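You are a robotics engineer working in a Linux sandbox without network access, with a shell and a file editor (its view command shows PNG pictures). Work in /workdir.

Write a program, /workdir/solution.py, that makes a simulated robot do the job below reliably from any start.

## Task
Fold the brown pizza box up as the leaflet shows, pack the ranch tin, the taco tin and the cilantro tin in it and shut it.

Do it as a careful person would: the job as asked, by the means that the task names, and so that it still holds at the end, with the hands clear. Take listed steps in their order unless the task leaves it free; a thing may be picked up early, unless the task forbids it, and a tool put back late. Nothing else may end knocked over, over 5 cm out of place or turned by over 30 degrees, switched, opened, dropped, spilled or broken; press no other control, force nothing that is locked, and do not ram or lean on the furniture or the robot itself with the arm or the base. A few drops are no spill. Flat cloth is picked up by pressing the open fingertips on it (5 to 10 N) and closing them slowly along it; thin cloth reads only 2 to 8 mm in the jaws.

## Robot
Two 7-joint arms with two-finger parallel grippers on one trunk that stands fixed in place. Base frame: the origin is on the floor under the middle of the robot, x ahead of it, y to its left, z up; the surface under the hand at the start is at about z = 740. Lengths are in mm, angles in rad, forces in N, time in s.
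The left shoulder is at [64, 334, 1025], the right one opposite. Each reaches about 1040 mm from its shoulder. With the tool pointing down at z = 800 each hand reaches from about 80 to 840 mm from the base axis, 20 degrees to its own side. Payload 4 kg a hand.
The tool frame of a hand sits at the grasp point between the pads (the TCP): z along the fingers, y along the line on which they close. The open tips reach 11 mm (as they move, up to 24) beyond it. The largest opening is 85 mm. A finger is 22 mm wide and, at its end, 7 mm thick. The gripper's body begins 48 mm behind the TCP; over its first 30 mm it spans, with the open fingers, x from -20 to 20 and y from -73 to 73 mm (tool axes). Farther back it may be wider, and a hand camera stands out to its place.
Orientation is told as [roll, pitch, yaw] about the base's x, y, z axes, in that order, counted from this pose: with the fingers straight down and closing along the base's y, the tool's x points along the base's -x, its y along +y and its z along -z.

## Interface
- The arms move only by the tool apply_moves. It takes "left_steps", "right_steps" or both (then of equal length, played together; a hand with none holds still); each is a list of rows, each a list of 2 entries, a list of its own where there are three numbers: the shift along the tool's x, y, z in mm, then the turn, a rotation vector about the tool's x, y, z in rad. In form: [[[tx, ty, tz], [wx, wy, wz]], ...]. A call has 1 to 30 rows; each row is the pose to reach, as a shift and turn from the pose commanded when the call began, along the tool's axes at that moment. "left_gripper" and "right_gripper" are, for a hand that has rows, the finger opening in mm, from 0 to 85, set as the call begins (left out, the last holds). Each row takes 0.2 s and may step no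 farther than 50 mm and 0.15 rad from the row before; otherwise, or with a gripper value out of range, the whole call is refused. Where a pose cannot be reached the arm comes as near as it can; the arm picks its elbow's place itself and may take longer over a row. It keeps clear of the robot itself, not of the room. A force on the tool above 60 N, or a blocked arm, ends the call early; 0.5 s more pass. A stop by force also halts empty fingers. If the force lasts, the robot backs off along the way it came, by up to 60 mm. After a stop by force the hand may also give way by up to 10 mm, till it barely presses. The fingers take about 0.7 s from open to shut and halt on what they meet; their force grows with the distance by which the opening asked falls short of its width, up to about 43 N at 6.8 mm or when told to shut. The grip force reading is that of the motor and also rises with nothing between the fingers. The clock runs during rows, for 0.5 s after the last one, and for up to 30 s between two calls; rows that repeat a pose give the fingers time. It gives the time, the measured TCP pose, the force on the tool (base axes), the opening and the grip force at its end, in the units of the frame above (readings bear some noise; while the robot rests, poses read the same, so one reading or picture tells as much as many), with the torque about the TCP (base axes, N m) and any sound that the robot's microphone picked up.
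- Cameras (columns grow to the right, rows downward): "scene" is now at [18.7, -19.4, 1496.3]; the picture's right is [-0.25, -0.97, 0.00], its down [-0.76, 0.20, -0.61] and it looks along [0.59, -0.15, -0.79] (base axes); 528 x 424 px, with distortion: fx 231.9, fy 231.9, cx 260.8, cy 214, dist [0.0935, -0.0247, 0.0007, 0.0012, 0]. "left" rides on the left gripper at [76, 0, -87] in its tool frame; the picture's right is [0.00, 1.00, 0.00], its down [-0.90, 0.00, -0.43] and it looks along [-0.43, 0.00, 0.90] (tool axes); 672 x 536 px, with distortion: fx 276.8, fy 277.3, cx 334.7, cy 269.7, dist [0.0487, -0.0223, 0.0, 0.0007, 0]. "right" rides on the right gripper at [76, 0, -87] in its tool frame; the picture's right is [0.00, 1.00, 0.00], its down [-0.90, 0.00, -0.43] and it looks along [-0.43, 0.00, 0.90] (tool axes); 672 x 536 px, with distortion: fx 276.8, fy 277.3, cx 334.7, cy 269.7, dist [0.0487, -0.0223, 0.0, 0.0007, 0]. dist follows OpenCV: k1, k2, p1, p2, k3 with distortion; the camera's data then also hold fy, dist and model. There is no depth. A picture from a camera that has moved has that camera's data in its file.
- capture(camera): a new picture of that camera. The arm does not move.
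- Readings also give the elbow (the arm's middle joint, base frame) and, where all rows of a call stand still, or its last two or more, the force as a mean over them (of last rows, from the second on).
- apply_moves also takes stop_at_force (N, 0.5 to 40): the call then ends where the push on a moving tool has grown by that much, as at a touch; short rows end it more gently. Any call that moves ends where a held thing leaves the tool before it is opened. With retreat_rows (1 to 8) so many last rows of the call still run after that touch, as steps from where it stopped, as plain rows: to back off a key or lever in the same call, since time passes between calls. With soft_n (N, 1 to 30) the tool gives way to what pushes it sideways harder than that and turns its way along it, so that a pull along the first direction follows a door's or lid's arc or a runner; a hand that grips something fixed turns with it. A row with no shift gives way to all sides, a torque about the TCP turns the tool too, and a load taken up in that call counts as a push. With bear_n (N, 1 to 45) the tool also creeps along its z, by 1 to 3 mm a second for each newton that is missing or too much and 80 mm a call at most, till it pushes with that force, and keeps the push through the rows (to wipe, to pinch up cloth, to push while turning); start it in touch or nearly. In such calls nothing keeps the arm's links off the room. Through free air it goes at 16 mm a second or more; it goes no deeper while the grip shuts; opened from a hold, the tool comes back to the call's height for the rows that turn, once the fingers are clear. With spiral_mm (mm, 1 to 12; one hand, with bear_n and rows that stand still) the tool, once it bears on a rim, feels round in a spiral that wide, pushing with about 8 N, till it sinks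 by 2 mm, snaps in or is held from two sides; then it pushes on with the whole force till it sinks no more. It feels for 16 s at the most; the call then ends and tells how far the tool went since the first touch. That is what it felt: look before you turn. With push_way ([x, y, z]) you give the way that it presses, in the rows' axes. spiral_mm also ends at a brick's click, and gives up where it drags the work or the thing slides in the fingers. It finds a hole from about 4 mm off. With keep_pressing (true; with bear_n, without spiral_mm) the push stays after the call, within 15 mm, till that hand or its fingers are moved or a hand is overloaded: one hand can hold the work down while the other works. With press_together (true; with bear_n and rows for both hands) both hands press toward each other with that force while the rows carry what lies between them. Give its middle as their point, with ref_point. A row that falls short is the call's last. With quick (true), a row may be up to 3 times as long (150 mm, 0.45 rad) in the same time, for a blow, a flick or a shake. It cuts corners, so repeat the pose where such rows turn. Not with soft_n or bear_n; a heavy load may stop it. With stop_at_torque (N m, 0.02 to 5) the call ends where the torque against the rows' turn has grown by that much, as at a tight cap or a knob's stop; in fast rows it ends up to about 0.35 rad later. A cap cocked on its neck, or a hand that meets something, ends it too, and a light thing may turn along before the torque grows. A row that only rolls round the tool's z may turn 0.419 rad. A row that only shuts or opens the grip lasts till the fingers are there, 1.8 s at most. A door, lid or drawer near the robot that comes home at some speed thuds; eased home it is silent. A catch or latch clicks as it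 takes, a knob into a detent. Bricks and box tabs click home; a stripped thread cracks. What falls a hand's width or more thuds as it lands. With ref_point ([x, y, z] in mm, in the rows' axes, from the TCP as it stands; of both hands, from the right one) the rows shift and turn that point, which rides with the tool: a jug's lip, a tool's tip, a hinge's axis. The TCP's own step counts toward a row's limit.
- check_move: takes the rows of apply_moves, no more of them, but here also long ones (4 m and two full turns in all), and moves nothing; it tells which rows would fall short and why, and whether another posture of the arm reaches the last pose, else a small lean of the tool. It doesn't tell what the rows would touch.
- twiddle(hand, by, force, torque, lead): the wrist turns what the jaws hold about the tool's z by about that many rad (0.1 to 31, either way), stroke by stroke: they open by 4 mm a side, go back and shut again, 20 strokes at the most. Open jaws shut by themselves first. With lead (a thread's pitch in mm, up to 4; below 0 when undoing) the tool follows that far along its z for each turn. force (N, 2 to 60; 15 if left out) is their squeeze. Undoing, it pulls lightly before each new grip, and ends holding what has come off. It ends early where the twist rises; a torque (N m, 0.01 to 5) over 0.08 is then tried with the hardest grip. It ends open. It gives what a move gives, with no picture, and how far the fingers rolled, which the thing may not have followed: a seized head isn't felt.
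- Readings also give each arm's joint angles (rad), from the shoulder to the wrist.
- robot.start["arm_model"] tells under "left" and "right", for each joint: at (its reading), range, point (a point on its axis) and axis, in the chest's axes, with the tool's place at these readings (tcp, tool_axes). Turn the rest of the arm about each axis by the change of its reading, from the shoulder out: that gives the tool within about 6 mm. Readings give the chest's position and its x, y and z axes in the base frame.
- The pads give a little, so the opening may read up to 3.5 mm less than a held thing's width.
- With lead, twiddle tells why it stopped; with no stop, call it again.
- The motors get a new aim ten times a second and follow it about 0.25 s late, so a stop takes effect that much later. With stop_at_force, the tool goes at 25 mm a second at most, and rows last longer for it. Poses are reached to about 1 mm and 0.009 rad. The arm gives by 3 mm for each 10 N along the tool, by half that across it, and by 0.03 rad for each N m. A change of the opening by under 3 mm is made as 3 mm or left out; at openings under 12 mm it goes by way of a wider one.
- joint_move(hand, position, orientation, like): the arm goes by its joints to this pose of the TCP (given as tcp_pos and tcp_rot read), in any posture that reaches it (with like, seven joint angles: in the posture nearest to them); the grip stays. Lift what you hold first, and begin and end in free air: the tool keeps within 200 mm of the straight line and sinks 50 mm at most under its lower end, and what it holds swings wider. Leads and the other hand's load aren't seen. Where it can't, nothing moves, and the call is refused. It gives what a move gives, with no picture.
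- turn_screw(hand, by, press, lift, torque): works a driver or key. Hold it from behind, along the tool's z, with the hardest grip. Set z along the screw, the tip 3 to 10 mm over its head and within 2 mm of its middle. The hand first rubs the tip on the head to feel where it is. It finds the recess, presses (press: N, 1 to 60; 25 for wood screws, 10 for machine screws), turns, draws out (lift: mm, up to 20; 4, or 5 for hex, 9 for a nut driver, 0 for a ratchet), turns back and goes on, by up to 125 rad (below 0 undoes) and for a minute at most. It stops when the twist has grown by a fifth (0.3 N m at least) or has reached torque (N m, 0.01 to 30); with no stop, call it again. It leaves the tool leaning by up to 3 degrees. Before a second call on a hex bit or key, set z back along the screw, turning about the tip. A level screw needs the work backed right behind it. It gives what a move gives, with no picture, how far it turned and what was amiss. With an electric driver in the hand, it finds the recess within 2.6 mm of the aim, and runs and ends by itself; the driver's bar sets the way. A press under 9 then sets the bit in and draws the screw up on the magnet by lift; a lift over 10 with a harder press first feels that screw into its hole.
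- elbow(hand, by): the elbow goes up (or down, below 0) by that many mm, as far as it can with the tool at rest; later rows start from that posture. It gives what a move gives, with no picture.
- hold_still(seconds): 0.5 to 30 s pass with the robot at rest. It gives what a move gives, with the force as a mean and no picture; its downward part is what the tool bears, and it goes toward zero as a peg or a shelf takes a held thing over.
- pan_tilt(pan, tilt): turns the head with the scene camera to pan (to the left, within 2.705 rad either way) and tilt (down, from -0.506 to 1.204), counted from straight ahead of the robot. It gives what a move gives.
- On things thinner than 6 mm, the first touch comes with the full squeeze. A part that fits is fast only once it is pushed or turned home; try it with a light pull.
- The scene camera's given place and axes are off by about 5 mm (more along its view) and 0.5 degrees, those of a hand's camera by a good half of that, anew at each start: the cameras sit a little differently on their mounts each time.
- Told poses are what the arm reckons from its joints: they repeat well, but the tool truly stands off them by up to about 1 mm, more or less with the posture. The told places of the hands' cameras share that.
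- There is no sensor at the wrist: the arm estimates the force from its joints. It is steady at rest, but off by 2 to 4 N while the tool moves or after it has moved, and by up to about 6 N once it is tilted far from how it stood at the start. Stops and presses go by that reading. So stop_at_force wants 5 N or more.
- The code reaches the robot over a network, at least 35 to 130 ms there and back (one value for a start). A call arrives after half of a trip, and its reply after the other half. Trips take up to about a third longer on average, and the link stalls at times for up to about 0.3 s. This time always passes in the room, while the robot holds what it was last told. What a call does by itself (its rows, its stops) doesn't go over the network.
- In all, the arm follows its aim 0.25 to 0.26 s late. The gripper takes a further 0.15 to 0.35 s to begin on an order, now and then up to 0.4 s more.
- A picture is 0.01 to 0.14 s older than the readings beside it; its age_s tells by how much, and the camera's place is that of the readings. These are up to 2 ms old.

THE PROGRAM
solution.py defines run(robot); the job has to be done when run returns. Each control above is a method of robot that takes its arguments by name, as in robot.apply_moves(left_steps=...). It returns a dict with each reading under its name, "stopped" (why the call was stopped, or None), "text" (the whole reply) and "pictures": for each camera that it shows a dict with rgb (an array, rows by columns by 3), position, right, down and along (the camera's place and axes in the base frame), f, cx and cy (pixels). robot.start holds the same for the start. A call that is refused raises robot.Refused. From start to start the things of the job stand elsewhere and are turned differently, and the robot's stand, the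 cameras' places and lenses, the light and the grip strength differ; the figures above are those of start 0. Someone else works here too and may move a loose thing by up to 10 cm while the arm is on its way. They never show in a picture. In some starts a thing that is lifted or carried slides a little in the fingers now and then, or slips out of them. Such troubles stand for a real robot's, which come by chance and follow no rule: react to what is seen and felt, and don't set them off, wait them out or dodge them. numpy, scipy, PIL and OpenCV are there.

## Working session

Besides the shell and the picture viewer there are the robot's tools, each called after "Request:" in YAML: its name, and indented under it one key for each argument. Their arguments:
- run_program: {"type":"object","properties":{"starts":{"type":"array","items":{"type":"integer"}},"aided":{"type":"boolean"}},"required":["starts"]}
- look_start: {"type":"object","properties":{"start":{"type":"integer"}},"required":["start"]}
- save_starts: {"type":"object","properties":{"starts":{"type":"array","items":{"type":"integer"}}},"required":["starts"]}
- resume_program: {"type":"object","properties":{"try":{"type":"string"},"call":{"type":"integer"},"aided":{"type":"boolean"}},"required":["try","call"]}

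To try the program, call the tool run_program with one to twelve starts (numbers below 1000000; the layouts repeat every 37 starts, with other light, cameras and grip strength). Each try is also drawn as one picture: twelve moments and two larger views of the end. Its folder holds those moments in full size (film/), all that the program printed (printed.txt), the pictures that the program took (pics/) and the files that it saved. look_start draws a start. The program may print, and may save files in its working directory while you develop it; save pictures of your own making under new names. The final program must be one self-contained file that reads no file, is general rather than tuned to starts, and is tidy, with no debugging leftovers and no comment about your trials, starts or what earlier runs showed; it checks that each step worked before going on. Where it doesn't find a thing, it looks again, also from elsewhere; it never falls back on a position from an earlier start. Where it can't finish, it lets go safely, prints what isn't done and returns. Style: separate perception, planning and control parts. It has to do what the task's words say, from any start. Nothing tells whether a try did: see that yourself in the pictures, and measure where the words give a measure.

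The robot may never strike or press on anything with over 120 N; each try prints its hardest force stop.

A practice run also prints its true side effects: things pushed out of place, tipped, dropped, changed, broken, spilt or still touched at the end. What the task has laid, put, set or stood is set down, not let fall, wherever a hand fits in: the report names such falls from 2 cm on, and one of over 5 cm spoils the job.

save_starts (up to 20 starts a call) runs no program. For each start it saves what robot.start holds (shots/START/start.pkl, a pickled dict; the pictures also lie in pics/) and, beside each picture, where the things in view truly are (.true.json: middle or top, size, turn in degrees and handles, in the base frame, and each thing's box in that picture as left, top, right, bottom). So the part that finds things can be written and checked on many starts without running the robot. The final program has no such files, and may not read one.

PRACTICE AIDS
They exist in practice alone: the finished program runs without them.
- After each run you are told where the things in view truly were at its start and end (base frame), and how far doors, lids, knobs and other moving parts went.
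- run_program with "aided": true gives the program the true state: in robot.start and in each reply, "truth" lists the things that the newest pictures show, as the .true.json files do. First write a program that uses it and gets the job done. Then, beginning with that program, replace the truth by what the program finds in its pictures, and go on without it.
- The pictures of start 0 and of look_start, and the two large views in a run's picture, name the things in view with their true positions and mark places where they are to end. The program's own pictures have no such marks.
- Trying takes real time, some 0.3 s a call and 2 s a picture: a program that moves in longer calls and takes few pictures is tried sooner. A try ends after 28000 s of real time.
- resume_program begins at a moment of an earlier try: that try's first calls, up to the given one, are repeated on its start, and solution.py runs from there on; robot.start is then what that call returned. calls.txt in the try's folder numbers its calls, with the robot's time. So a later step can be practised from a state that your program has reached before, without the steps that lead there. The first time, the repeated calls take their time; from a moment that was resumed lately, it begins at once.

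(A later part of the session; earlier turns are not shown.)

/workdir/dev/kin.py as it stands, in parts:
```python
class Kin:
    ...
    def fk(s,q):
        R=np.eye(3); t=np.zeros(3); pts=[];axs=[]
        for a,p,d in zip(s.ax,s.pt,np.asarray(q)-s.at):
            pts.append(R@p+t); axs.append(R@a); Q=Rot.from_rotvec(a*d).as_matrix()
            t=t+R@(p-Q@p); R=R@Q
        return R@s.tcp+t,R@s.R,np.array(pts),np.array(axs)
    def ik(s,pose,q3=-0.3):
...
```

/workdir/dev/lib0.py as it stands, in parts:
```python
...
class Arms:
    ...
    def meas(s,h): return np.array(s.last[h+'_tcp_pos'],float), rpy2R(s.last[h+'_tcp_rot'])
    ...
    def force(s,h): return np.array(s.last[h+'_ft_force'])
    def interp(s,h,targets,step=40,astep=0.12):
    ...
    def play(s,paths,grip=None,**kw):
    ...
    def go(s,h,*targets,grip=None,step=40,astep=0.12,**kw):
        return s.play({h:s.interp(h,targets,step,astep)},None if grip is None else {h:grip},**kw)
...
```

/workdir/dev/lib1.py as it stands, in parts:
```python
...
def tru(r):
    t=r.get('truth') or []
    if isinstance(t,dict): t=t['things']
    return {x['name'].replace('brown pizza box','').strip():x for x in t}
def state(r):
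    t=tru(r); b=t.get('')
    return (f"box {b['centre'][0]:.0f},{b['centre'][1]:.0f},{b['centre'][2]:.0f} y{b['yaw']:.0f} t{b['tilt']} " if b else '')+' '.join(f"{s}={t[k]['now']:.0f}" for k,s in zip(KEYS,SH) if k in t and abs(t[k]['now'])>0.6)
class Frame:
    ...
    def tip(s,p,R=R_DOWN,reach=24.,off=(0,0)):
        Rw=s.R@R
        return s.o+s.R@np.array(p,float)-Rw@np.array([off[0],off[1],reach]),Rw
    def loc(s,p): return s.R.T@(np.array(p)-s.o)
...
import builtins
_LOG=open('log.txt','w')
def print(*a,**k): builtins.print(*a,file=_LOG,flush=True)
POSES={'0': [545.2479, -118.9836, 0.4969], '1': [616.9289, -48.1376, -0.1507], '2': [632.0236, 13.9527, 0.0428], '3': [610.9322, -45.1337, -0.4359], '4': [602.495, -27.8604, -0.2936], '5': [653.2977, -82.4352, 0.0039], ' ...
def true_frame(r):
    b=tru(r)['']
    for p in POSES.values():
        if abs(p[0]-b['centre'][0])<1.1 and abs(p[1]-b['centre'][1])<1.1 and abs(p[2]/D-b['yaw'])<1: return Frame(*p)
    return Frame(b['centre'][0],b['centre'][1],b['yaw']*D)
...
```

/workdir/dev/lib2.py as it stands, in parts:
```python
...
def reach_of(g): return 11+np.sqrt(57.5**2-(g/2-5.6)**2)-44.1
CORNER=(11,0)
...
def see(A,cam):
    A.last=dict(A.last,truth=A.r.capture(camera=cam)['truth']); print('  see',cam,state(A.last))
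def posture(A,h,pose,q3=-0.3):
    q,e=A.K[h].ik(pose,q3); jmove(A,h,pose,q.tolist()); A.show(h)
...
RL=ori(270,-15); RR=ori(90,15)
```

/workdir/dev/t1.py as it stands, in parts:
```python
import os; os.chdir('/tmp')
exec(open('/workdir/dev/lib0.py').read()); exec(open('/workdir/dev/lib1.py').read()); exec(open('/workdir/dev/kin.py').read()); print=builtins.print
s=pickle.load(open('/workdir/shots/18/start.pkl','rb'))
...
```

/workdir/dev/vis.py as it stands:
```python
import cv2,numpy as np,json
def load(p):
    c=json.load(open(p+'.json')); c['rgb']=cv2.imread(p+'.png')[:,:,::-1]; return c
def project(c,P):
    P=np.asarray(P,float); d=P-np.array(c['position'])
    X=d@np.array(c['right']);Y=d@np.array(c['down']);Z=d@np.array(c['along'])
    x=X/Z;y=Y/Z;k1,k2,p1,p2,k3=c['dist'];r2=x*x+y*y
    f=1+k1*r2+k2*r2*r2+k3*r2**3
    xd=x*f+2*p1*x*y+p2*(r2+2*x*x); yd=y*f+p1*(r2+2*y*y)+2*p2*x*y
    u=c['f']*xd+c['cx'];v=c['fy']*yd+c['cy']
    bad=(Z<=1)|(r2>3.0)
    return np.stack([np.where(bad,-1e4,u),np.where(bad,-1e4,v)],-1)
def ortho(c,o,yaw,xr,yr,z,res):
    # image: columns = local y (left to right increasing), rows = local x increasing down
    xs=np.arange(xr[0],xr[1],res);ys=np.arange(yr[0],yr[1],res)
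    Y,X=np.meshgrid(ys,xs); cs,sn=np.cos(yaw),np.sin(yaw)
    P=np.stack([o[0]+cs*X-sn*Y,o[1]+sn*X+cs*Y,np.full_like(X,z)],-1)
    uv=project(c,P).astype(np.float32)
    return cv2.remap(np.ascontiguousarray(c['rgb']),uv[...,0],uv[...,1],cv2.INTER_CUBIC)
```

View /workdir/v/m0.png

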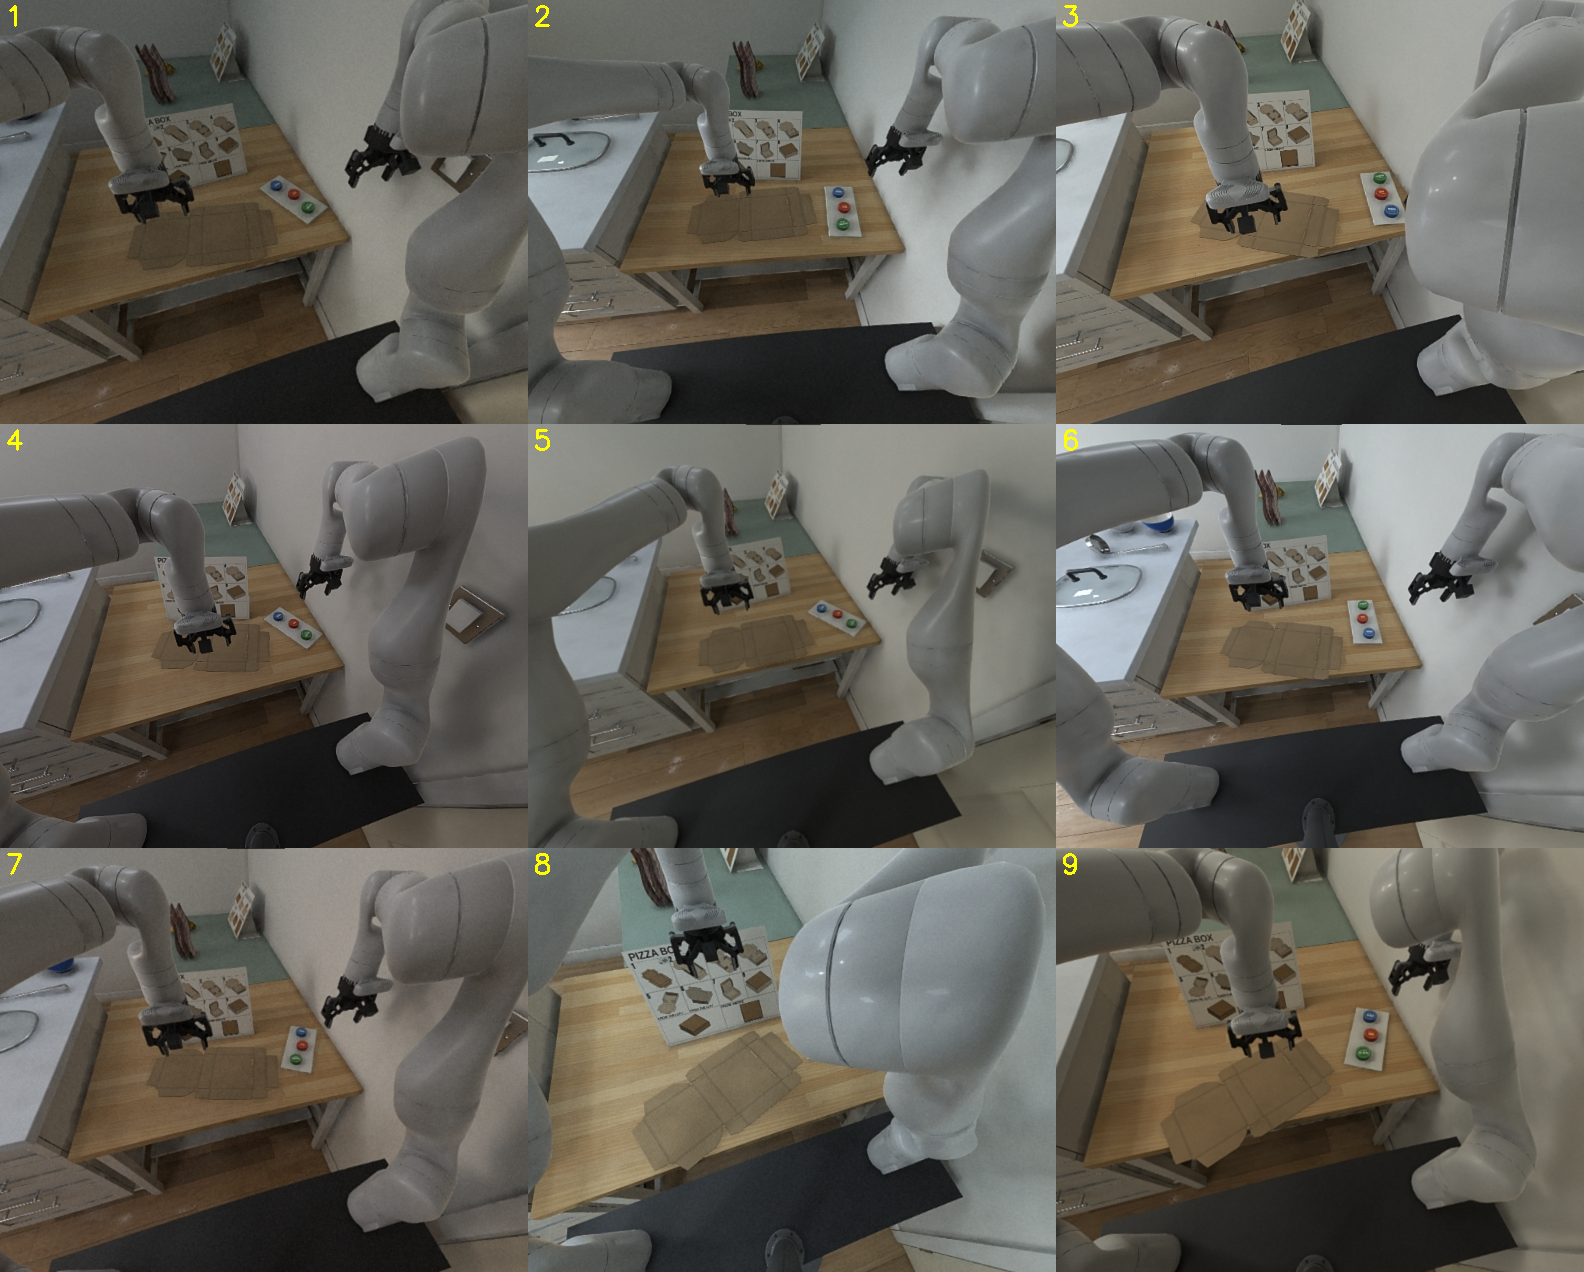

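```bash
cd /workdir && ls dev; python3 -c "
import json,glob,pickle
P=json.load(open('dev/poses.json'))
for s in range(37):
    T={}
    for f in glob.glob(f'shots/{s}/pics/*.true.json'):
        for t in json.load(open(f))['things']: T[t['name']]=t
    b=T.get('seasoning board')
    oth=[k for k in T if 'pizza' not in k and 'tin' not in k and 'board' not in k]
    print(s,[round(v) for v in P[str(s)][:2]],round(P[str(s)][2]*57.3),'board',b and (b['centre'][:2],b['yaw']),oth)
"
```

```text
geo.py
kin.py
lib0.py
lib1.py
lib2.py
poses.json
t1.py
vis.py
0 [545, -119] 28 board ([669.0, -443.0], -90.0) []
1 [617, -48] -9 board None []
2 [632, 14] 2 board ([617.0, -296.0], 83.0) []
3 [611, -45] -25 board None []
4 [602, -28] -17 board ([632.0, -357.0], 120.0) []
5 [653, -82] 0 board ([710.0, -444.0], 126.0) []
6 [507, 13] -15 board ([627.0, -313.0], -96.0) []
7 [628, -59] -14 board ([685.0, -381.0], 62.0) []
8 [417, -14] 23 board ([506.0, -359.0], -119.0) []
9 [455, 29] 23 board ([564.0, -337.0], 64.0) []
10 [649, -64] 16 board ([717.0, -430.0], -103.0) []
11 [577, 16] 7 board ([542.0, -362.0], -112.0) []
12 [658, -65] 7 board ([595.0, -338.0], -115.0) []
13 [583, -158] 23 board ([517.0, -482.0], -77.0) []
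14 [574, -43] -26 board ([721.0, -370.0], -106.0) []
15 [604, -15] 10 board None []
16 [628, -28] 24 board None []
17 [617, -35] -8 board ([713.0, -319.0], 98.0) []
18 [532, -86] -1 board ([626.0, -363.0], -97.0) []
19 [650, 46] 23 board ([669.0, -357.0], -78.0) []
20 [603, -50] 5 board ([575.0, -373.0], -99.0) []
21 [568, 33] 34 board ([684.0, -318.0], 67.0) []
22 [635, 3] 7 board ([768.0, -338.0], 72.0) []
23 [462, 31] -13 board ([593.0, -310.0], 86.0) []
24 [517, 32] -2 board ([599.0, -357.0], -113.0) []
25 [502, -14] 19 board ([638.0, -300.0], 103.0) []
26 [567, -23] -8 board ([494.0, -371.0], 71.0) []
27 [569, -6] 3 board ([694.0, -349.0], -107.0) []
28 [553, -45] -4 board ([626.0, -367.0], 112.0) []
29 [653, -34] -8 board ([629.0, -347.0], -83.0) []
30 [538, -70] 32 board None []
31 [510, 8] 2 board None []
32 [640, -77] -3 board ([831.0, -458.0], -69.0) []
33 [548, -45] -2 board ([693.0, -404.0], 79.0) []
34 [618, 6] 9 board ([668.0, -300.0], -75.0) []
35 [564, -59] -20 board ([609.0, -376.0], 83.0) []
36 [653, 15] 1 board ([694.0, -387.0], -101.0) []
```

```bash
cd /workdir && cat > dev/top.py <<'EOF'
import sys; sys.path.insert(0,'dev')
from vis import *
ims=[]
for s in sys.argv[1:]:
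    c=load(f'shots/{s}/pics/000_scene')
    im=ortho(c,(0,0),0,(200,1000),(-600,500),740,2.5)[::-1,::-1].copy()
    for x in range(200,1000,100): cv2.putText(im,str(x),(0,int((1000-x)/2.5)),0,0.35,(255,255,0)); cv2.line(im,(25,int((1000-x)/2.5)),(40,int((1000-x)/2.5)),(255,255,0))
    cv2.putText(im,s,(200,20),0,0.7,(255,0,0),2)
    ims.append(im)
while len(ims)%3: ims.append(ims[0]*0)
cv2.imwrite('v/a.png',np.vstack([np.hstack(ims[i:i+3]) for i in range(0,len(ims),3)])[:,:,::-1])
EOF
python3 dev/top.py 24 27 31 33 28 11
```

```text
(no output)
```

View /workdir/v/a.png

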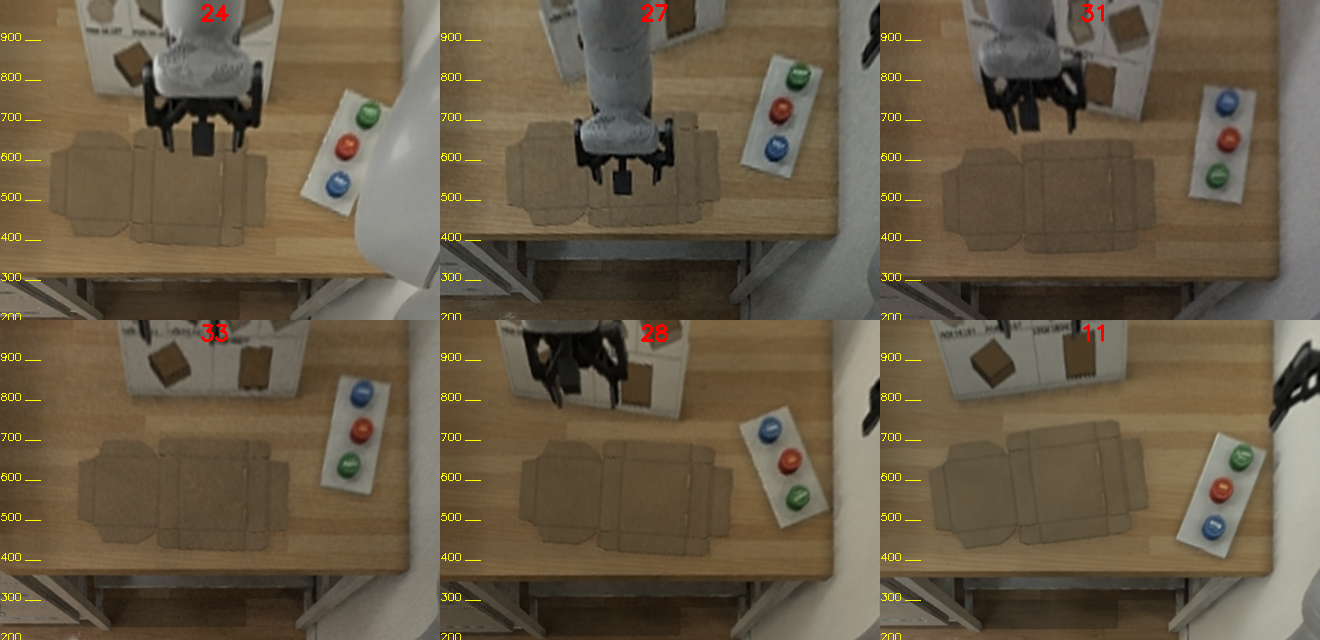

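```bash
cd /workdir && ./mk <<'EOF'
def both(A,B,tag):
    s=tag
    for h in ('left','right'):
        p,R=A.meas(h); s+=f" | {h[0]} {B.loc(p+R@[11,0,reach_of(A.last[h+'_finger_gap'])]).round(1)} e{(B.R.T@(p-A.cmd[h][0])).round(1)} F{(B.R.T@A.force(h)).round(1)} g{A.last[h+'_finger_gap']}"
    print(s,'|',state(A.last),A.last['time_s'])
def run(robot):
    A=Arms(robot)
    B=true_frame(robot.start)
    posture(A,'left',B.tip([0,60,130],RL,11))
    posture(A,'right',B.tip([-150,-60,130],RR))
    r=reach_of(60)
    A.go('left',B.tip([0,30,60],RL,r,CORNER),B.tip([0,30,5],RL,r,CORNER),grip=60); both(A,B,'above')
    see(A,'right')
    for z in (0,-5,-10,-15,-20):
        A.go('left',B.tip([0,30,z],RL,r,CORNER),step=5); both(A,B,f'z{z}')
        if A.force('left')[2]>32: break
    for x,y in ((-5,30),(-10,30),(-10,35),(-5,35)):
        A.go('left',B.tip([x,y,z],RL,r,CORNER),step=5); both(A,B,f'x{x} y{y}')
    T=lambda p:B.tip(p,RR,24,CORNER)
    A.go('right',T([-156,10,60]),T([-156,10,0.8]),grip=0); both(A,B,'r down')
    for x in (-146,-142,-138,-134,-130):
        A.go('right',T([x,10,0.8]),step=3); both(A,B,f'push{x}')
        if A.force('right')[0]<-16: break
EOF
```

```text
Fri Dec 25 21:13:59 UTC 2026
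```

Request:
run_program:
  starts: [24]
  aided: true

```text
start 24: the program ran to its end; ended at 35 s after 19 calls; force stops 0; side effects: kit box is still touched; kit box left side is still touched; picture: runs/012_start24/film.png
truly, at the start (base frame, mm): brown pizza box middle [517.0, 32.0, 741.0], turned -2.0 degrees; ranch tin middle [513.0, -328.0, 758.0], turned -118.0 degrees; brown pizza box inside top [517.0, 33.0, 743.0], turned -2.0 degrees; taco tin middle [602.0, -349.0, 758.0], turned -111.0 degrees; cilantro tin middle [678.0, -400.0, 758.0], turned -104.0 degrees; brown pizza box left side middle [401.0, 36.0, 741.0], turned to 0.0 degrees (shut 90.0, open 0.0); brown pizza box left front ear middle [397.0, -76.0, 741.0], turned to -0.0 degrees (shut 90.0, open 0.0); brown pizza box left back ear middle [405.0, 147.0, 741.0], turned to 0.0 degrees (shut 90.0, open 0.0); brown pizza box front wall middle [513.0, -80.0, 741.0], turned to -0.0 degrees (shut 90.0, open 0.0); brown pizza box wall top middle [512.0, -107.0, 741.0], turned to -0.0 degrees (shut 90.0, open 0.0); brown pizza box inner wall middle [511.0, -135.0, 741.0], turned to 0.0 degrees (shut 90.0, open 0.0); brown pizza box back wall middle [521.0, 143.0, 741.0], turned to -0.0 degrees (shut 90.0, open 0.0); seasoning board middle [599.0, -357.0, 744.0], turned -113.0 degrees; brown pizza box right side middle [633.0, 27.0, 741.0], turned to 0.0 degrees (shut 90.0, open 0.0); brown pizza box left lid wing middle [419.0, 256.0, 741.0], turned to 0.0 degrees (shut 90.0, open 0.0); brown pizza box right front ear middle [629.0, -85.0, 741.0], turned to -0.0 degrees (shut 90.0, open 0.0)
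truly, at the end (base frame, mm): brown pizza box middle [517.0, 32.0, 741.0], turned -2.0 degrees; ranch tin middle [513.0, -328.0, 758.0], turned -118.0 degrees; brown pizza box inside top [517.0, 33.0, 743.0], turned -2.0 degrees; taco tin middle [602.0, -349.0, 758.0], turned -111.0 degrees; cilantro tin middle [678.0, -400.0, 758.0], turned -104.0 degrees; brown pizza box left side middle [401.0, 36.0, 741.0], turned to 0.0 degrees (shut 90.0, open 0.0); brown pizza box back wall middle [521.0, 143.0, 741.0], turned to 0.1 degrees (shut 90.0, open 0.0); brown pizza box left back ear middle [405.0, 147.0, 742.0], turned to 0.1 degrees (shut 90.0, open 0.0); brown pizza box right side middle [633.0, 27.0, 741.0], turned to 0.1 degrees (shut 90.0, open 0.0); brown pizza box left front ear middle [397.0, -76.0, 742.0], turned to -0.0 degrees (shut 90.0, open 0.0); brown pizza box front wall middle [513.0, -80.0, 741.0], turned to -0.0 degrees (shut 90.0, open 0.0); brown pizza box right back ear middle [637.0, 138.0, 742.0], turned to 0.1 degrees (shut 90.0, open 0.0); brown pizza box wall top middle [512.0, -107.0, 742.0], turned to -0.0 degrees (shut 90.0, open 0.0); brown pizza box right front ear middle [629.0, -85.0, 742.0], turned to -0.0 degrees (shut 90.0, open 0.0); brown pizza box inner wall middle [511.0, -135.0, 742.0], turned to -0.0 degrees (shut 90.0, open 0.0); brown pizza box lid middle [525.0, 249.0, 742.0], turned to -0.1 degrees (shut 90.0, open 0.0)
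truly, parts that move: brown pizza box left side turns from 90 (shut) to 0 (open) degrees: 0 at the start, 0 to 0.3 on the way, 0 at the end; brown pizza box left front ear turns from 90 (shut) to 0 (open) degrees: -0 at the start, -0 to -0 on the way, -0 at the end; brown pizza box left back ear turns from 90 (shut) to 0 (open) degrees: 0 at the start, 0 to 0.1 on the way, 0.1 at the end; brown pizza box front wall turns from 90 (shut) to 0 (open) degrees: -0 at the start, -0 to -0 on the way, -0 at the end; brown pizza box wall top turns from 90 (shut) to 0 (open) degrees: -0 at the start, -0 to -0 on the way, -0 at the end; brown pizza box inner wall turns from 90 (shut) to 0 (open) degrees: 0 at the start, 0 to 0 on the way, -0 at the end; brown pizza box back wall turns from 90 (shut) to 0 (open) degrees: -0 at the start, -0 to 0.1 on the way, 0.1 at the end; brown pizza box right side turns from 90 (shut) to 0 (open) degrees: 0 at the start, 0 to 0.1 on the way, 0.1 at the end
```

```bash
cd /workdir && ./L
```

```text
/workdir/runs/012_start24
 left t 12.8 p [519.5  94.7 880.6] err [0. 0. 0.] F [ 0.9 -0.6  0.9] gap 85.3 q [ 0.13  0.63 -0.3   1.61 -0.09  0.84 -1.84]
 right t 19.1 p [364.2 -29.1 892.5] err [0. 0. 0.] F [1.1 1.6 0. ] gap 85.3 q [ 0.42  0.4  -0.28  1.98 -0.16  0.61 -2.15]
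above | l [ 0.4 29.4  4.8] e[ 0.5 -0.6 -0.3] F[0.6 1.1 1.4] g60.3 | r [-150.3  -74.3  139.4] e[ 0.2 -0.1  0.3] F[ 1.1  1.6 -0.1] g85.3 | box 517,32,741 y-2 t0  20.4
  see right box 517,32,741 y-2 t0 
z0 | l [ 0.6 29.   2.6] e[ 0.6 -0.9  2.5] F[ 0.5 -0.8  6.3] g60.3 | r [-150.4  -74.4  139.3] e[ 0.1 -0.2  0.2] F[ 1.   1.6 -0.1] g85.3 | box 517,32,741 y-2 t0  21.2
z-5 | l [ 0.8 29.   2.4] e[ 0.8 -1.   7. ] F[-1.6  0.4 13.4] g61.6 | r [-150.5  -74.3  139.4] e[ 0.  -0.1  0.3] F[ 1.   1.6 -0.1] g85.3 | box 517,32,741 y-2 t0  21.9
z-10 | l [ 1.4 29.1  2.1] e[ 1.4 -1.1 11.3] F[-3.1  1.8 21.7] g63.1 | r [-150.7  -74.3  139.5] e[-0.2 -0.1  0.4] F[1.  1.6 0. ] g85.3 | box 517,32,741 y-2 t0  22.7
z-15 | l [ 1.9 29.3  2. ] e[ 2.  -1.  15.8] F[-5.4  1.7 28.3] g64.8 | r [-150.8  -74.3  139.5] e[-0.3 -0.1  0.4] F[1.  1.6 0. ] g85.3 | box 517,32,741 y-2 t0  23.4
z-20 | l [ 1.7 29.1  1.6] e[ 1.7 -1.5 19.7] F[-7.5  4.  36. ] g67.6 | r [-150.9  -74.3  139.6] e[-0.4 -0.1  0.5] F[ 1.   1.5 -0.1] g85.3 | box 517,32,741 y-2 t0  24.9
x-5 y30 | l [ 0.  29.1  1.6] e[ 4.7 -1.5 19.7] F[-3.6  4.4 34.1] g67.6 | r [-150.9  -74.3  139.6] e[-0.4 -0.1  0.5] F[ 1.   1.6 -0.1] g85.3 | box 517,32,741 y-2 t0  25.7
x-10 y30 | l [-1.8 29.1  1.5] e[ 7.6 -1.3 19.7] F[ 0.8  3.4 33.4] g67.2 | r [-150.8  -74.3  139.5] e[-0.3 -0.1  0.4] F[1.  1.6 0. ] g85.3 | box 517,32,741 y-2 t0  26.4
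x-10 y35 | l [-1.7 29.1  1.5] e[ 7.7 -6.2 19.8] F[ 1.7 -1.2 32. ] g66.8 | r [-150.8  -74.4  139.5] e[-0.3 -0.2  0.4] F[1.  1.6 0. ] g85.3 | box 517,32,741 y-2 t0  27.2
x-5 y35 | l [-0.8 28.9  1.7] e[ 3.8 -6.4 20.1] F[-1.8 -3.  33.2] g66.4 | r [-150.9  -74.4  139.6] e[-0.4 -0.2  0.5] F[1.  1.6 0. ] g85.3 | box 517,32,741 y-2 t0  27.9
r down | l [-0.6 28.9  1.8] e[ 4.  -6.4 20.1] F[-1.6 -3.1 33.4] g66.8 | r [-155.9   10.7    1.2] e[0.1 0.6 0.6] F[ 1.   1.3 -0.7] g0.0 | box 517,32,741 y-2 t0  29.4
push-146 | l [-0.6 29.   1.8] e[ 4.  -6.3 20.1] F[-1.5 -3.1 33.4] g66.8 | r [-146.    10.1    1.9] e[-0.1  0.   1.3] F[ 0.4  0.8 -2.3] g0.0 | box 517,32,741 y-2 t0  30.8
push-142 | l [-0.6 29.   1.8] e[ 4.  -6.3 20.1] F[-1.2 -2.9 33.3] g66.8 | r [-145.1   10.2    1.6] e[-3.   0.1  1. ] F[-3.7  2.5 -1.7] g0.0 | box 517,32,741 y-2 t0  31.7
push-138 | l [-0.6 29.   1.8] e[ 4.  -6.3 20.1] F[-1.4 -3.2 33.1] g66.8 | r [-136.6   10.3    2.2] e[1.3 0.2 1.6] F[0.7 1.  1.1] g0.0 | box 517,32,741 y-2 t0  32.7
push-134 | l [-0.6 29.   1.8] e[ 4.  -6.3 20.1] F[-1.2 -3.2 33.5] g66.8 | r [-135.4   10.2    2.5] e[-1.4  0.1  1.9] F[-2.   1.3  2.2] g0.0 | box 517,32,741 y-2 t0  33.6
push-130 | l [-0.6 29.   1.8] e[ 4.  -6.3 20.1] F[-1.3 -3.1 33.4] g66.8 | r [-131.3   10.4    2.4] e[-1.3  0.4  1.8] F[-1.3  0.7  2.5] g0.0 | box 517,32,741 y-2 t0  34.6
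```

```bash
cd /workdir && cat > dev/t2.py <<'EOF'
import pickle,numpy as np
exec(open('dev/lib0.py').read()); exec(open('dev/lib1.py').read().replace("def print","def _p").replace("open('log.txt','w')","None")); exec(open('dev/kin.py').read()); exec(open('dev/lib2.py').read())
st=pickle.load(open('shots/24/start.pkl','rb'))
K=Kin(st,'left'); B=Frame(*POSES['24'])
pose=B.tip([0,30,2],RL,reach_of(60),CORNER)
q,e=K.ik(pose); p,R,pt,ax=K.fk(q)
tip=B.o+B.R@[0,30,2]
E=np.array([[.6,-.9,2.5],[.8,-1,7],[1.4,-1.1,11.3],[2,-1,15.8],[1.7,-1.5,19.7],[4.7,-1.5,19.7],[7.6,-1.3,19.7],[7.7,-6.2,19.8],[3.8,-6.4,20.1]])@B.R.T
F=np.array([[.5,-.8,6.3],[-1.6,.4,13.4],[-3.1,1.8,21.7],[-5.4,1.7,28.3],[-7.5,4,36],[-3.6,4.4,34.1],[.8,3.4,33.4],[1.7,-1.2,32],[-1.8,-3,33.2]])@B.R.T
Jp=np.cross(ax,p-pt).T; Jt=np.cross(ax,tip-pt).T
for groups in ([[0,1,2,3],[4,5,6]],[[0,1,2,3,4,5,6]],[[0,1],[2,3],[4,5,6]]):
    Cs=[Jp[:,g]@Jt[:,g].T for g in groups]
    M=np.stack([(F@C.T).ravel() for C in Cs]+[np.tile(np.eye(3)[i],len(F)) for i in range(3)],1)
    c,res,_,_=np.linalg.lstsq(M,E.ravel(),rcond=None)
    print(groups,'k Nm/rad',1/c[:len(groups)]/1000,'bias',c[-3:],'rms',np.sqrt(res/E.size))
    print(sum(ci*C for ci,C in zip(c,Cs)).round(2))
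print(q.round(2))
EOF
python3 dev/t2.py
```

```text
[[0, 1, 2, 3], [4, 5, 6]] k Nm/rad [596.41402862 931.75971124] bias [-4.50505306  2.93031777  1.9558281 ] rms [1.39282366]
[[ 0.92  0.19  0.36]
 [ 0.18  0.87 -0.23]
 [ 0.38 -0.25  0.54]]
[[0, 1, 2, 3, 4, 5, 6]] k Nm/rad [602.82410598] bias [-4.35904913  2.94684003  2.07476309] rms [1.39642845]
[[ 0.96  0.17  0.36]
 [ 0.17  0.88 -0.23]
 [ 0.38 -0.25  0.53]]
[[0, 1], [2, 3], [4, 5, 6]] k Nm/rad [  404.24252634 -2376.73831228   131.8975813 ] bias [-3.32925286 -0.81265113 -0.46591197] rms [0.92111399]
[[ 0.92  0.08  0.32]
 [ 0.09  0.68 -0.09]
 [ 0.35 -0.1   0.62]]
[ 0.21  0.85 -0.3   1.65 -0.04  0.56 -1.9 ]
```

```bash
cd /workdir && cat > dev/lib3.py <<'EOF'
UP=np.array([0,0,1.])
def comp(A,h,pose):
    K=A.K[h]; q,_=K.ik(pose); p,R,pt,ax=K.fk(q); J=np.cross(ax,p-pt).T
    return J@J.T/640e3
def T(A,h,B,p,R,F=None,off=CORNER,gap=0):
    pose=B.tip(p,R,reach_of(gap),off)
    if F is None: return pose
    return pose[0]-comp(A,h,pose)@B.R@np.array(F,float),pose[1]
def both(A,B,tag):
    s=tag
    for h in ('left','right'):
        p,R=A.meas(h); s+=f" | {h[0]} {B.loc(p+R@[11,0,reach_of(A.last[h+'_finger_gap'])]).round(1)} F{(B.R.T@A.force(h)).round(0)} g{A.last[h+'_finger_gap']:.0f}"
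    ex=' '.join(l for l in A.last['text'].split('\n') if any(w in l for w in('sound','heard','click','short')))[:200]
    print(s,'|',state(A.last),'t',A.last['time_s'],ex)
class Hold:
    def __init__(s,A,B,h,p,N=36,gap=56,high=75):
        s.A,s.B,s.h,s.N,s.gap=A,B,h,N,gap; s.R=RL if h=='left' else RR; s.p=np.array([p[0],p[1],2.5])
        t=lambda dz:T(A,h,B,s.p+UP*dz,s.R,gap=gap)
        A.go(h,t(high),t(15),t(4),t(0),*[s.pose(scale=k) for k in (.33,.66,1)],grip=gap); both(A,B,'hold')
    def pose(s,F=(0,0,0),scale=1): return T(s.A,s.h,s.B,s.p,s.R,np.array(F)+UP*s.N*scale,gap=s.gap)
    def off(s,up=85):
        t=lambda dz:T(s.A,s.h,s.B,s.p+UP*dz,s.R,gap=s.gap)
        s.A.go(s.h,s.pose(scale=.5),t(0),t(10),t(up))
def duo(A,H,h,steps):
    # steps: (pose of the working hand, lateral force on the holder)
    A.play({h:[p for p,_ in steps],H.h:[H.pose(f) for _,f in steps]})
def crease(A,B,H,h,hinge,d,L,R,half,N,end,shift=0,off=CORNER,R2=None,lift=48):
    d=np.array([d[0],d[1],0.]); P=np.array([hinge[0],hinge[1],0.])
    t=lambda p,F=None:T(A,h,B,p,R,F,off)
    s=P-d*(L+half+6); e=P-d*(L+half)
    A.go(h,t(s+UP*75),t(s+UP*15),t(s+UP*3),t(s,UP*4),t(e-d*2,UP*4-d*2),grip=0)
    duo(A,H,h,[(t(e,UP*3-d*N*k),d*N*k*.5) for k in (.2,.4,.6,.8,1,1)]); both(A,B,' load')
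    def arc(a,n):
        a=a*D; rad=-d*np.cos(a)+UP*np.sin(a); tan=d*np.sin(a)+UP*np.cos(a)
        return t(P-d*half+rad*L,rad*n-tan*5)
    st=[(arc(a,N*k),d*N*k*.5) for a,k in ((2,1),(5,1),(9,1),(14,.95),(20,.85),(27,.7),(34,.55),(41,.45),(lift,.35))]
    duo(A,H,h,st); both(A,B,' lifted')
    z=np.zeros(3)
    duo(A,H,h,[(arc(36,3),z),(arc(24,0),z),(t(s+UP*L*.4),z),(t(s+UP*3),z)]); both(A,B,' let go')
    if end is None: return
    R2=R if R2 is None else R2; side=np.array([0,shift,0.])
    def sweep(a,n):
        th=a; a=a*D; tan=d*np.sin(a)+UP*np.cos(a); rad=-d*np.cos(a)+UP*np.sin(a)
        if th<=90:
            p=P+rad*L-tan*1.5+UP*(1.5-14)-d*half; p[2]=max(p[2],2); F=-d*n*(1+np.cos(a))-UP*n*np.cos(a)*.6
        else:
            r=np.interp(th,[90,135,175],[L-14,L-11,L-6]); p=P+rad*r-tan*1.5+UP*1.5-d*half; F=-tan*n
        return T(A,h,B,p+side*min(1,th/80),R if th<60 else R2,F,off)
    angs=[a for a in (25,35,45,55,65,78,90,102,114,126,138,150,162) if a<end-4]+[end,end]
    A.go(h,sweep(18,-1),sweep(18,2),*[sweep(a,5) for a in angs]); both(A,B,' over')
    back=[a for a in (155,135,115,98,80,62) if end-10>a>0.58*(end-14)-20]
    A.go(h,*[sweep(a,0) for a in back]); p,Rc=A.cmd[h]; A.go(h,(p+B.R@(-d*4+UP*55),Rc)); both(A,B,' off')
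def ear(A,B,h,sx,sy,last=88):
    R=RL if h=='left' else RR
    t=lambda x,y,z=25:T(A,h,B,[sx*x,sy*y,z],R,off=(0,0))
    y0=122 if sy<0 else 117
    A.go(h,t(134,y0,85),t(134,y0),t(100,y0),t(74,110),t(60,88),t(63,63),t(76,50),t(last,48),t(last,48),step=18); both(A,B,f'ear {sx} {sy}')
    A.go(h,t(76,52),t(62,66),t(60,88),t(66,108),t(72,122),t(72,122,90),step=25); both(A,B,' off')
EOF
sed -i 's#dev/lib2.py >#dev/lib2.py dev/lib3.py >#' mk
./mk <<'EOF'
def run(robot):
    A=Arms(robot)
    B=true_frame(robot.start)
    posture(A,'left',B.tip([0,60,130],RL,11))
    posture(A,'right',B.tip([-100,-100,130],RR))
    H=Hold(A,B,'left',(0,35))
    see(A,'right')
    crease(A,B,H,'right',(-91.4,10),(1,0),49.6,RR,7,17,136,-40)
    A.go('right',B.tip([-100,-90,100],RR),B.tip([150,-90,100],RR))
    see(A,'right')
    crease(A,B,H,'right',(91.4,10),(-1,0),49.6,RR,7,17,136,-40)
    A.go('right',B.tip([130,-100,100],RR))
    ear(A,B,'right',1,-1)
    see(A,'right')
    ear(A,B,'right',-1,-1)
    H.off()
    A.go('left',B.tip([0,130,100],RL))
    see(A,'left')
    H=Hold(A,B,'right',(0,-35),N=15)
    A.go('left',B.tip([0,130,100],RL),grip=0)
    ear(A,B,'left',1,1)
    ear(A,B,'left',-1,1)
    H.off()
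    A.go('right',B.tip([0,-150,120],RR))
    see(A,'right')
EOF
```

```text
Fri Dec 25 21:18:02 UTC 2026
```

Request:
run_program:
  starts: [24]
  aided: true

```text
start 24: the program ran to its end; ended at 94 s after 38 calls; force stops 0; side effects: none; picture: runs/013_start24/film.png
truly, at the start (base frame, mm): brown pizza box middle [517.0, 32.0, 741.0], turned -2.0 degrees; ranch tin middle [513.0, -328.0, 758.0], turned -118.0 degrees; brown pizza box inside top [517.0, 33.0, 743.0], turned -2.0 degrees; taco tin middle [602.0, -349.0, 758.0], turned -111.0 degrees; cilantro tin middle [678.0, -400.0, 758.0], turned -104.0 degrees; brown pizza box left side middle [401.0, 36.0, 741.0], turned to 0.0 degrees (shut 90.0, open 0.0); brown pizza box left front ear middle [397.0, -76.0, 741.0], turned to -0.0 degrees (shut 90.0, open 0.0); brown pizza box left back ear middle [405.0, 147.0, 741.0], turned to 0.0 degrees (shut 90.0, open 0.0); brown pizza box front wall middle [513.0, -80.0, 741.0], turned to -0.0 degrees (shut 90.0, open 0.0); brown pizza box wall top middle [512.0, -107.0, 741.0], turned to -0.0 degrees (shut 90.0, open 0.0); brown pizza box inner wall middle [511.0, -135.0, 741.0], turned to 0.0 degrees (shut 90.0, open 0.0); brown pizza box back wall middle [521.0, 143.0, 741.0], turned to -0.0 degrees (shut 90.0, open 0.0); seasoning board middle [599.0, -357.0, 744.0], turned -113.0 degrees; brown pizza box right side middle [633.0, 27.0, 741.0], turned to 0.0 degrees (shut 90.0, open 0.0); brown pizza box left lid wing middle [419.0, 256.0, 741.0], turned to 0.0 degrees (shut 90.0, open 0.0); brown pizza box right front ear middle [629.0, -85.0, 741.0], turned to -0.0 degrees (shut 90.0, open 0.0)
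truly, at the end (base frame, mm): brown pizza box middle [515.0, 33.0, 741.0], turned -1.0 degrees; ranch tin middle [513.0, -328.0, 758.0], turned -118.0 degrees; brown pizza box inside top [515.0, 34.0, 743.0], turned -1.0 degrees; taco tin middle [602.0, -349.0, 758.0], turned -111.0 degrees; cilantro tin middle [678.0, -400.0, 758.0], turned -104.0 degrees; brown pizza box left back ear middle [401.0, 145.0, 745.0], turned to 0.0 degrees (shut 90.0, open 0.0); brown pizza box back wall middle [517.0, 144.0, 742.0], turned to 0.0 degrees (shut 90.0, open 0.0); brown pizza box inner wall middle [513.0, -134.0, 742.0], turned to -0.0 degrees (shut 90.0, open 0.0); brown pizza box wall top middle [513.0, -107.0, 742.0], turned to -0.0 degrees (shut 90.0, open 0.0); brown pizza box front wall middle [514.0, -79.0, 742.0], turned to 0.4 degrees (shut 90.0, open 0.0); brown pizza box left lid wing middle [413.0, 255.0, 742.0], turned to 0.0 degrees (shut 90.0, open 0.0); brown pizza box lid middle [519.0, 250.0, 742.0], turned to -0.0 degrees (shut 90.0, open 0.0); brown pizza box left side middle [399.0, 34.0, 745.0], turned to 8.8 degrees (shut 90.0, open 0.0); brown pizza box left front ear middle [398.0, -78.0, 745.0], turned to -0.0 degrees (shut 90.0, open 0.0); brown pizza box right front ear middle [629.0, -82.0, 745.0], turned to -0.0 degrees (shut 90.0, open 0.0); brown pizza box right back ear middle [633.0, 141.0, 745.0], turned to 0.1 degrees (shut 90.0, open 0.0)
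truly, parts that move: brown pizza box left side turns from 90 (shut) to 0 (open) degrees: 0 at the start, 0 to 8.8 on the way, 8.8 at the end; brown pizza box left front ear turns from 90 (shut) to 0 (open) degrees: -0 at the start, -0 to -0 on the way, -0 at the end; brown pizza box left back ear turns from 90 (shut) to 0 (open) degrees: 0 at the start, 0 to 0.1 on the way, 0 at the end; brown pizza box front wall turns from 90 (shut) to 0 (open) degrees: -0 at the start, -0 to 0.5 on the way, 0.4 at the end; brown pizza box wall top turns from 90 (shut) to 0 (open) degrees: -0 at the start, -0 to -0 on the way, -0 at the end; brown pizza box inner wall turns from 90 (shut) to 0 (open) degrees: 0 at the start, 0 to 0 on the way, -0 at the end; brown pizza box back wall turns from 90 (shut) to 0 (open) degrees: -0 at the start, -0 to 0.2 on the way, 0 at the end; brown pizza box right side turns from 90 (shut) to 0 (open) degrees: 0 at the start, 0 to 7.1 on the way, 7.1 at the end
```

```bash
cd /workdir && ./L
```

```text
/workdir/runs/013_start24
 left t 12.8 p [519.5  94.7 880.6] err [0. 0. 0.] F [ 0.9 -0.6  0.9] gap 85.3 q [ 0.13  0.63 -0.3   1.61 -0.09  0.84 -1.84]
 right t 18.6 p [412.4 -71.2 892.7] err [0. 0. 0.] F [ 0.9  1.6 -0.6] gap 85.3 q [ 0.23  0.44 -0.32  1.92 -0.15  0.67 -2.01]
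hold | l [-2.8 34.8  1.8] F[ 5. -6. 24.] g61 | r [-100.7 -114.7  139.7] F[ 1.  2. -0.] g85 | box 517,32,741 y-2 t0  t 21.0 
  see right box 517,32,741 y-2 t0 
 load | l [-5.4 35.4  1.1] F[10. -5. 27.] g61 | r [-145.     8.4    0.2] F[-15.   3.  -0.] g0 | box 517,32,741 y-2 t0 Ls=1 t 25.2 
 lifted | l [-5.  35.6  1.4] F[ 5. -5. 27.] g60 | r [-123.8    9.5   39.2] F[ 0.  1. -1.] g0 | box 517,32,741 y-2 t0 Ls=8 t 27.5 
 let go | l [-4.8 35.7  1.5] F[ 4. -6. 26.] g59 | r [-153.1   10.7    3. ] F[ 1.  1. -2.] g0 | box 517,32,741 y-2 t0 Ls=8 t 28.9 
 over | l [-3.  36.8  1.4] F[ 4. -3. 25.] g59 | r [-68.9 -31.2  29.4] F[-1.  2. -0.] g0 | box 521,32,741 y0 t0 Ls=9 t 32.2 
 off | l [-3.1 36.9  1.4] F[ 3. -3. 25.] g59 | r [-126.2  -20.9   86.4] F[ 2.  1. -1.] g0 | box 521,32,741 y-1 t0 Ls=9 t 34.7 
  see right box 521,32,741 y-1 t0 Ls=9
 load | l [-2.1 38.3  1.4] F[-1. -4. 24.] g60 | r [146.8  10.   -0.5] F[14. -2.  5.] g0 | box 519,33,741 y-1 t0 Ls=9 t 41.2 
 lifted | l [-4.6 39.2  1.2] F[-0.  0. 27.] g60 | r [125.2  12.8  34.1] F[ 1.  0. -2.] g0 | box 517,34,741 y0 t0 Ls=9 Rs=6 t 43.6 
 let go | l [-5.1 39.4  1.3] F[ 2.  1. 28.] g60 | r [155.1   9.5   5. ] F[ 0.  2. -0.] g0 | box 517,34,741 y0 t0 Ls=9 Rs=6 t 44.9 
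 over | l [-6.1 38.7  0.8] F[ 0.  0. 27.] g61 | r [ 68.2 -29.7  27.1] F[ 2.  0. -0.] g0 | box 515,34,741 y-1 t0 Ls=9 Rs=7 t 48.3 
 off | l [-6.1 38.7  0.8] F[ 0. -0. 27.] g61 | r [127.3 -21.3  86.9] F[ 2.  1. -1.] g0 | box 515,34,741 y-1 t0 Ls=9 Rs=7 t 50.7 
ear 1 -1 | l [-6.1 38.7  0.8] F[ 0. -0. 26.] g61 | r [ 89.3 -58.3  23.1] F[0. 1. 0.] g0 | box 515,34,741 y-1 t0 Ls=9 Rs=7 t 56.8 
 off | l [-6.  38.7  0.8] F[ 0. -0. 26.] g61 | r [  73.  -132.1   88.1] F[ 1.  1. -1.] g0 | box 515,34,741 y-1 t0 Ls=9 Rs=7 t 59.6 
  see right box 515,34,741 y-1 t0 Ls=9 Rs=7
ear -1 -1 | l [-6.  38.7  0.8] F[ 0. -0. 27.] g61 | r [-87.2 -58.4  22.2] F[ 1.  1. -0.] g0 | box 515,34,741 y-1 t0 Ls=9 Rs=7 t 65.9 
 off | l [-6.  38.7  0.8] F[ 0. -0. 26.] g61 | r [ -70.9 -132.3   87.4] F[ 1.  1. -1.] g0 | box 515,34,741 y-1 t0 Ls=9 Rs=7 t 68.2 
STOP stopped in row 4 (left hand): the held thing left the tool; the commanded pose is now the measured one
  see left box 516,33,741 y-1 t0 Ls=9
hold | l [ -0.5 141.5 100.6] F[-0.  1.  1.] g55 | r [  0.3 -34.9   2.1] F[ 3.  6. 10.] g57 | box 516,33,741 y-1 t0 Ls=9 Rs=7 t 73.6 
ear 1 1 | l [87.3 58.  21.5] F[0. 1. 1.] g0 | r [ -0.2 -35.3   2. ] F[ 2.  5. 10.] g57 | box 515,33,741 y-1 t0 Ls=9 Rs=7 t 80.5 
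 off | l [ 72.2 132.2  87.7] F[1. 1. 2.] g0 | r [ -0.2 -35.3   2. ] F[ 3.  5. 10.] g57 | box 515,33,741 y-1 t0 Ls=9 Rs=7 t 82.8 
ear -1 1 | l [-88.5  58.5  22.3] F[ 2. -1.  0.] g0 | r [ -0.2 -35.2   2.1] F[ 2.  5. 10.] g57 | box 515,33,741 y-1 t0 Ls=9 Rs=7 t 88.9 
 off | l [-72.4 132.7  87.4] F[ 1. -1.  3.] g0 | r [ -0.2 -35.2   2.1] F[ 2.  4. 11.] g57 | box 515,33,741 y-1 t0 Ls=9 Rs=7 t 91.1 
STOP stopped in row 4 (right hand): the held thing left the tool; the commanded pose is now the measured one
  see right box 515,33,741 y-1 t0 Ls=9
```

```bash
cd /workdir && python3 - <<'EOF'
s=open('dev/lib3.py').read()
s=s.replace("640e3","540e3")
s=s.replace("s.A.go(s.h,s.pose(scale=.5),t(0),t(10),t(up))","s.A.go(s.h,s.pose(scale=.5),t(0),t(5),t(10),t(up),grip=s.gap+12)")
s=s.replace("""((2,1),(5,1),(9,1),(14,.95),(20,.85),(27,.7),(34,.55),(41,.45),(lift,.35))]
    duo(A,H,h,st); both(A,B,' lifted')""","""((2,1),(5,1),(9,1),(14,1),(20,1),(27,1),(34,1),(41,.95),(lift,.9))]
    duo(A,H,h,st[:3]); both(A,B,' 9');duo(A,H,h,st[3:5]); both(A,B,' 20');duo(A,H,h,st[5:7]); both(A,B,' 34');duo(A,H,h,st[7:]); both(A,B,' lifted')""")
s=s.replace("d*N*k*.5) for a,k","d*N*k*.4*np.cos(a*D)) for a,k").replace("d*N*k*.5) for k","d*N*k*.4) for k")
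s=s.replace("[(arc(36,3),z),(arc(24,0),z)","[(arc(40,10),z),(arc(32,5),z),(arc(24,0),z)")
open('dev/lib3.py','w').write(s)
EOF
./mk <<'EOF'
def run(robot):
    A=Arms(robot)
    B=true_frame(robot.start)
    posture(A,'left',B.tip([0,60,130],RL,11))
    posture(A,'right',B.tip([-100,-100,130],RR))
    H=Hold(A,B,'left',(0,35),N=40)
    see(A,'right')
    crease(A,B,H,'right',(-91.4,10),(1,0),49.6,RR,7,18,136,-40)
    ok=tru(A.last)['left side']['now']>50
    A.go('right',B.tip([-100,-90,100],RR),B.tip([150,-90,100],RR))
    see(A,'right')
    crease(A,B,H,'right',(91.4,10),(-1,0),49.6,RR,7,18,136,-40)
    if not ok or tru(A.last)['right side']['now']<50: return
    A.go('right',B.tip([130,-100,100],RR))
    ear(A,B,'right',1,-1)
    see(A,'right')
    ear(A,B,'right',-1,-1)
    H.off()
    A.go('left',B.tip([0,130,100],RL))
    see(A,'left')
    H=Hold(A,B,'right',(0,-35),N=18)
    A.go('left',B.tip([0,130,100],RL),grip=0)
    ear(A,B,'left',1,1)
    ear(A,B,'left',-1,1)
    H.off()
    A.go('right',B.tip([0,-150,120],RR))
    see(A,'right')
EOF
```

```text
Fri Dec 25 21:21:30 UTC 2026
```

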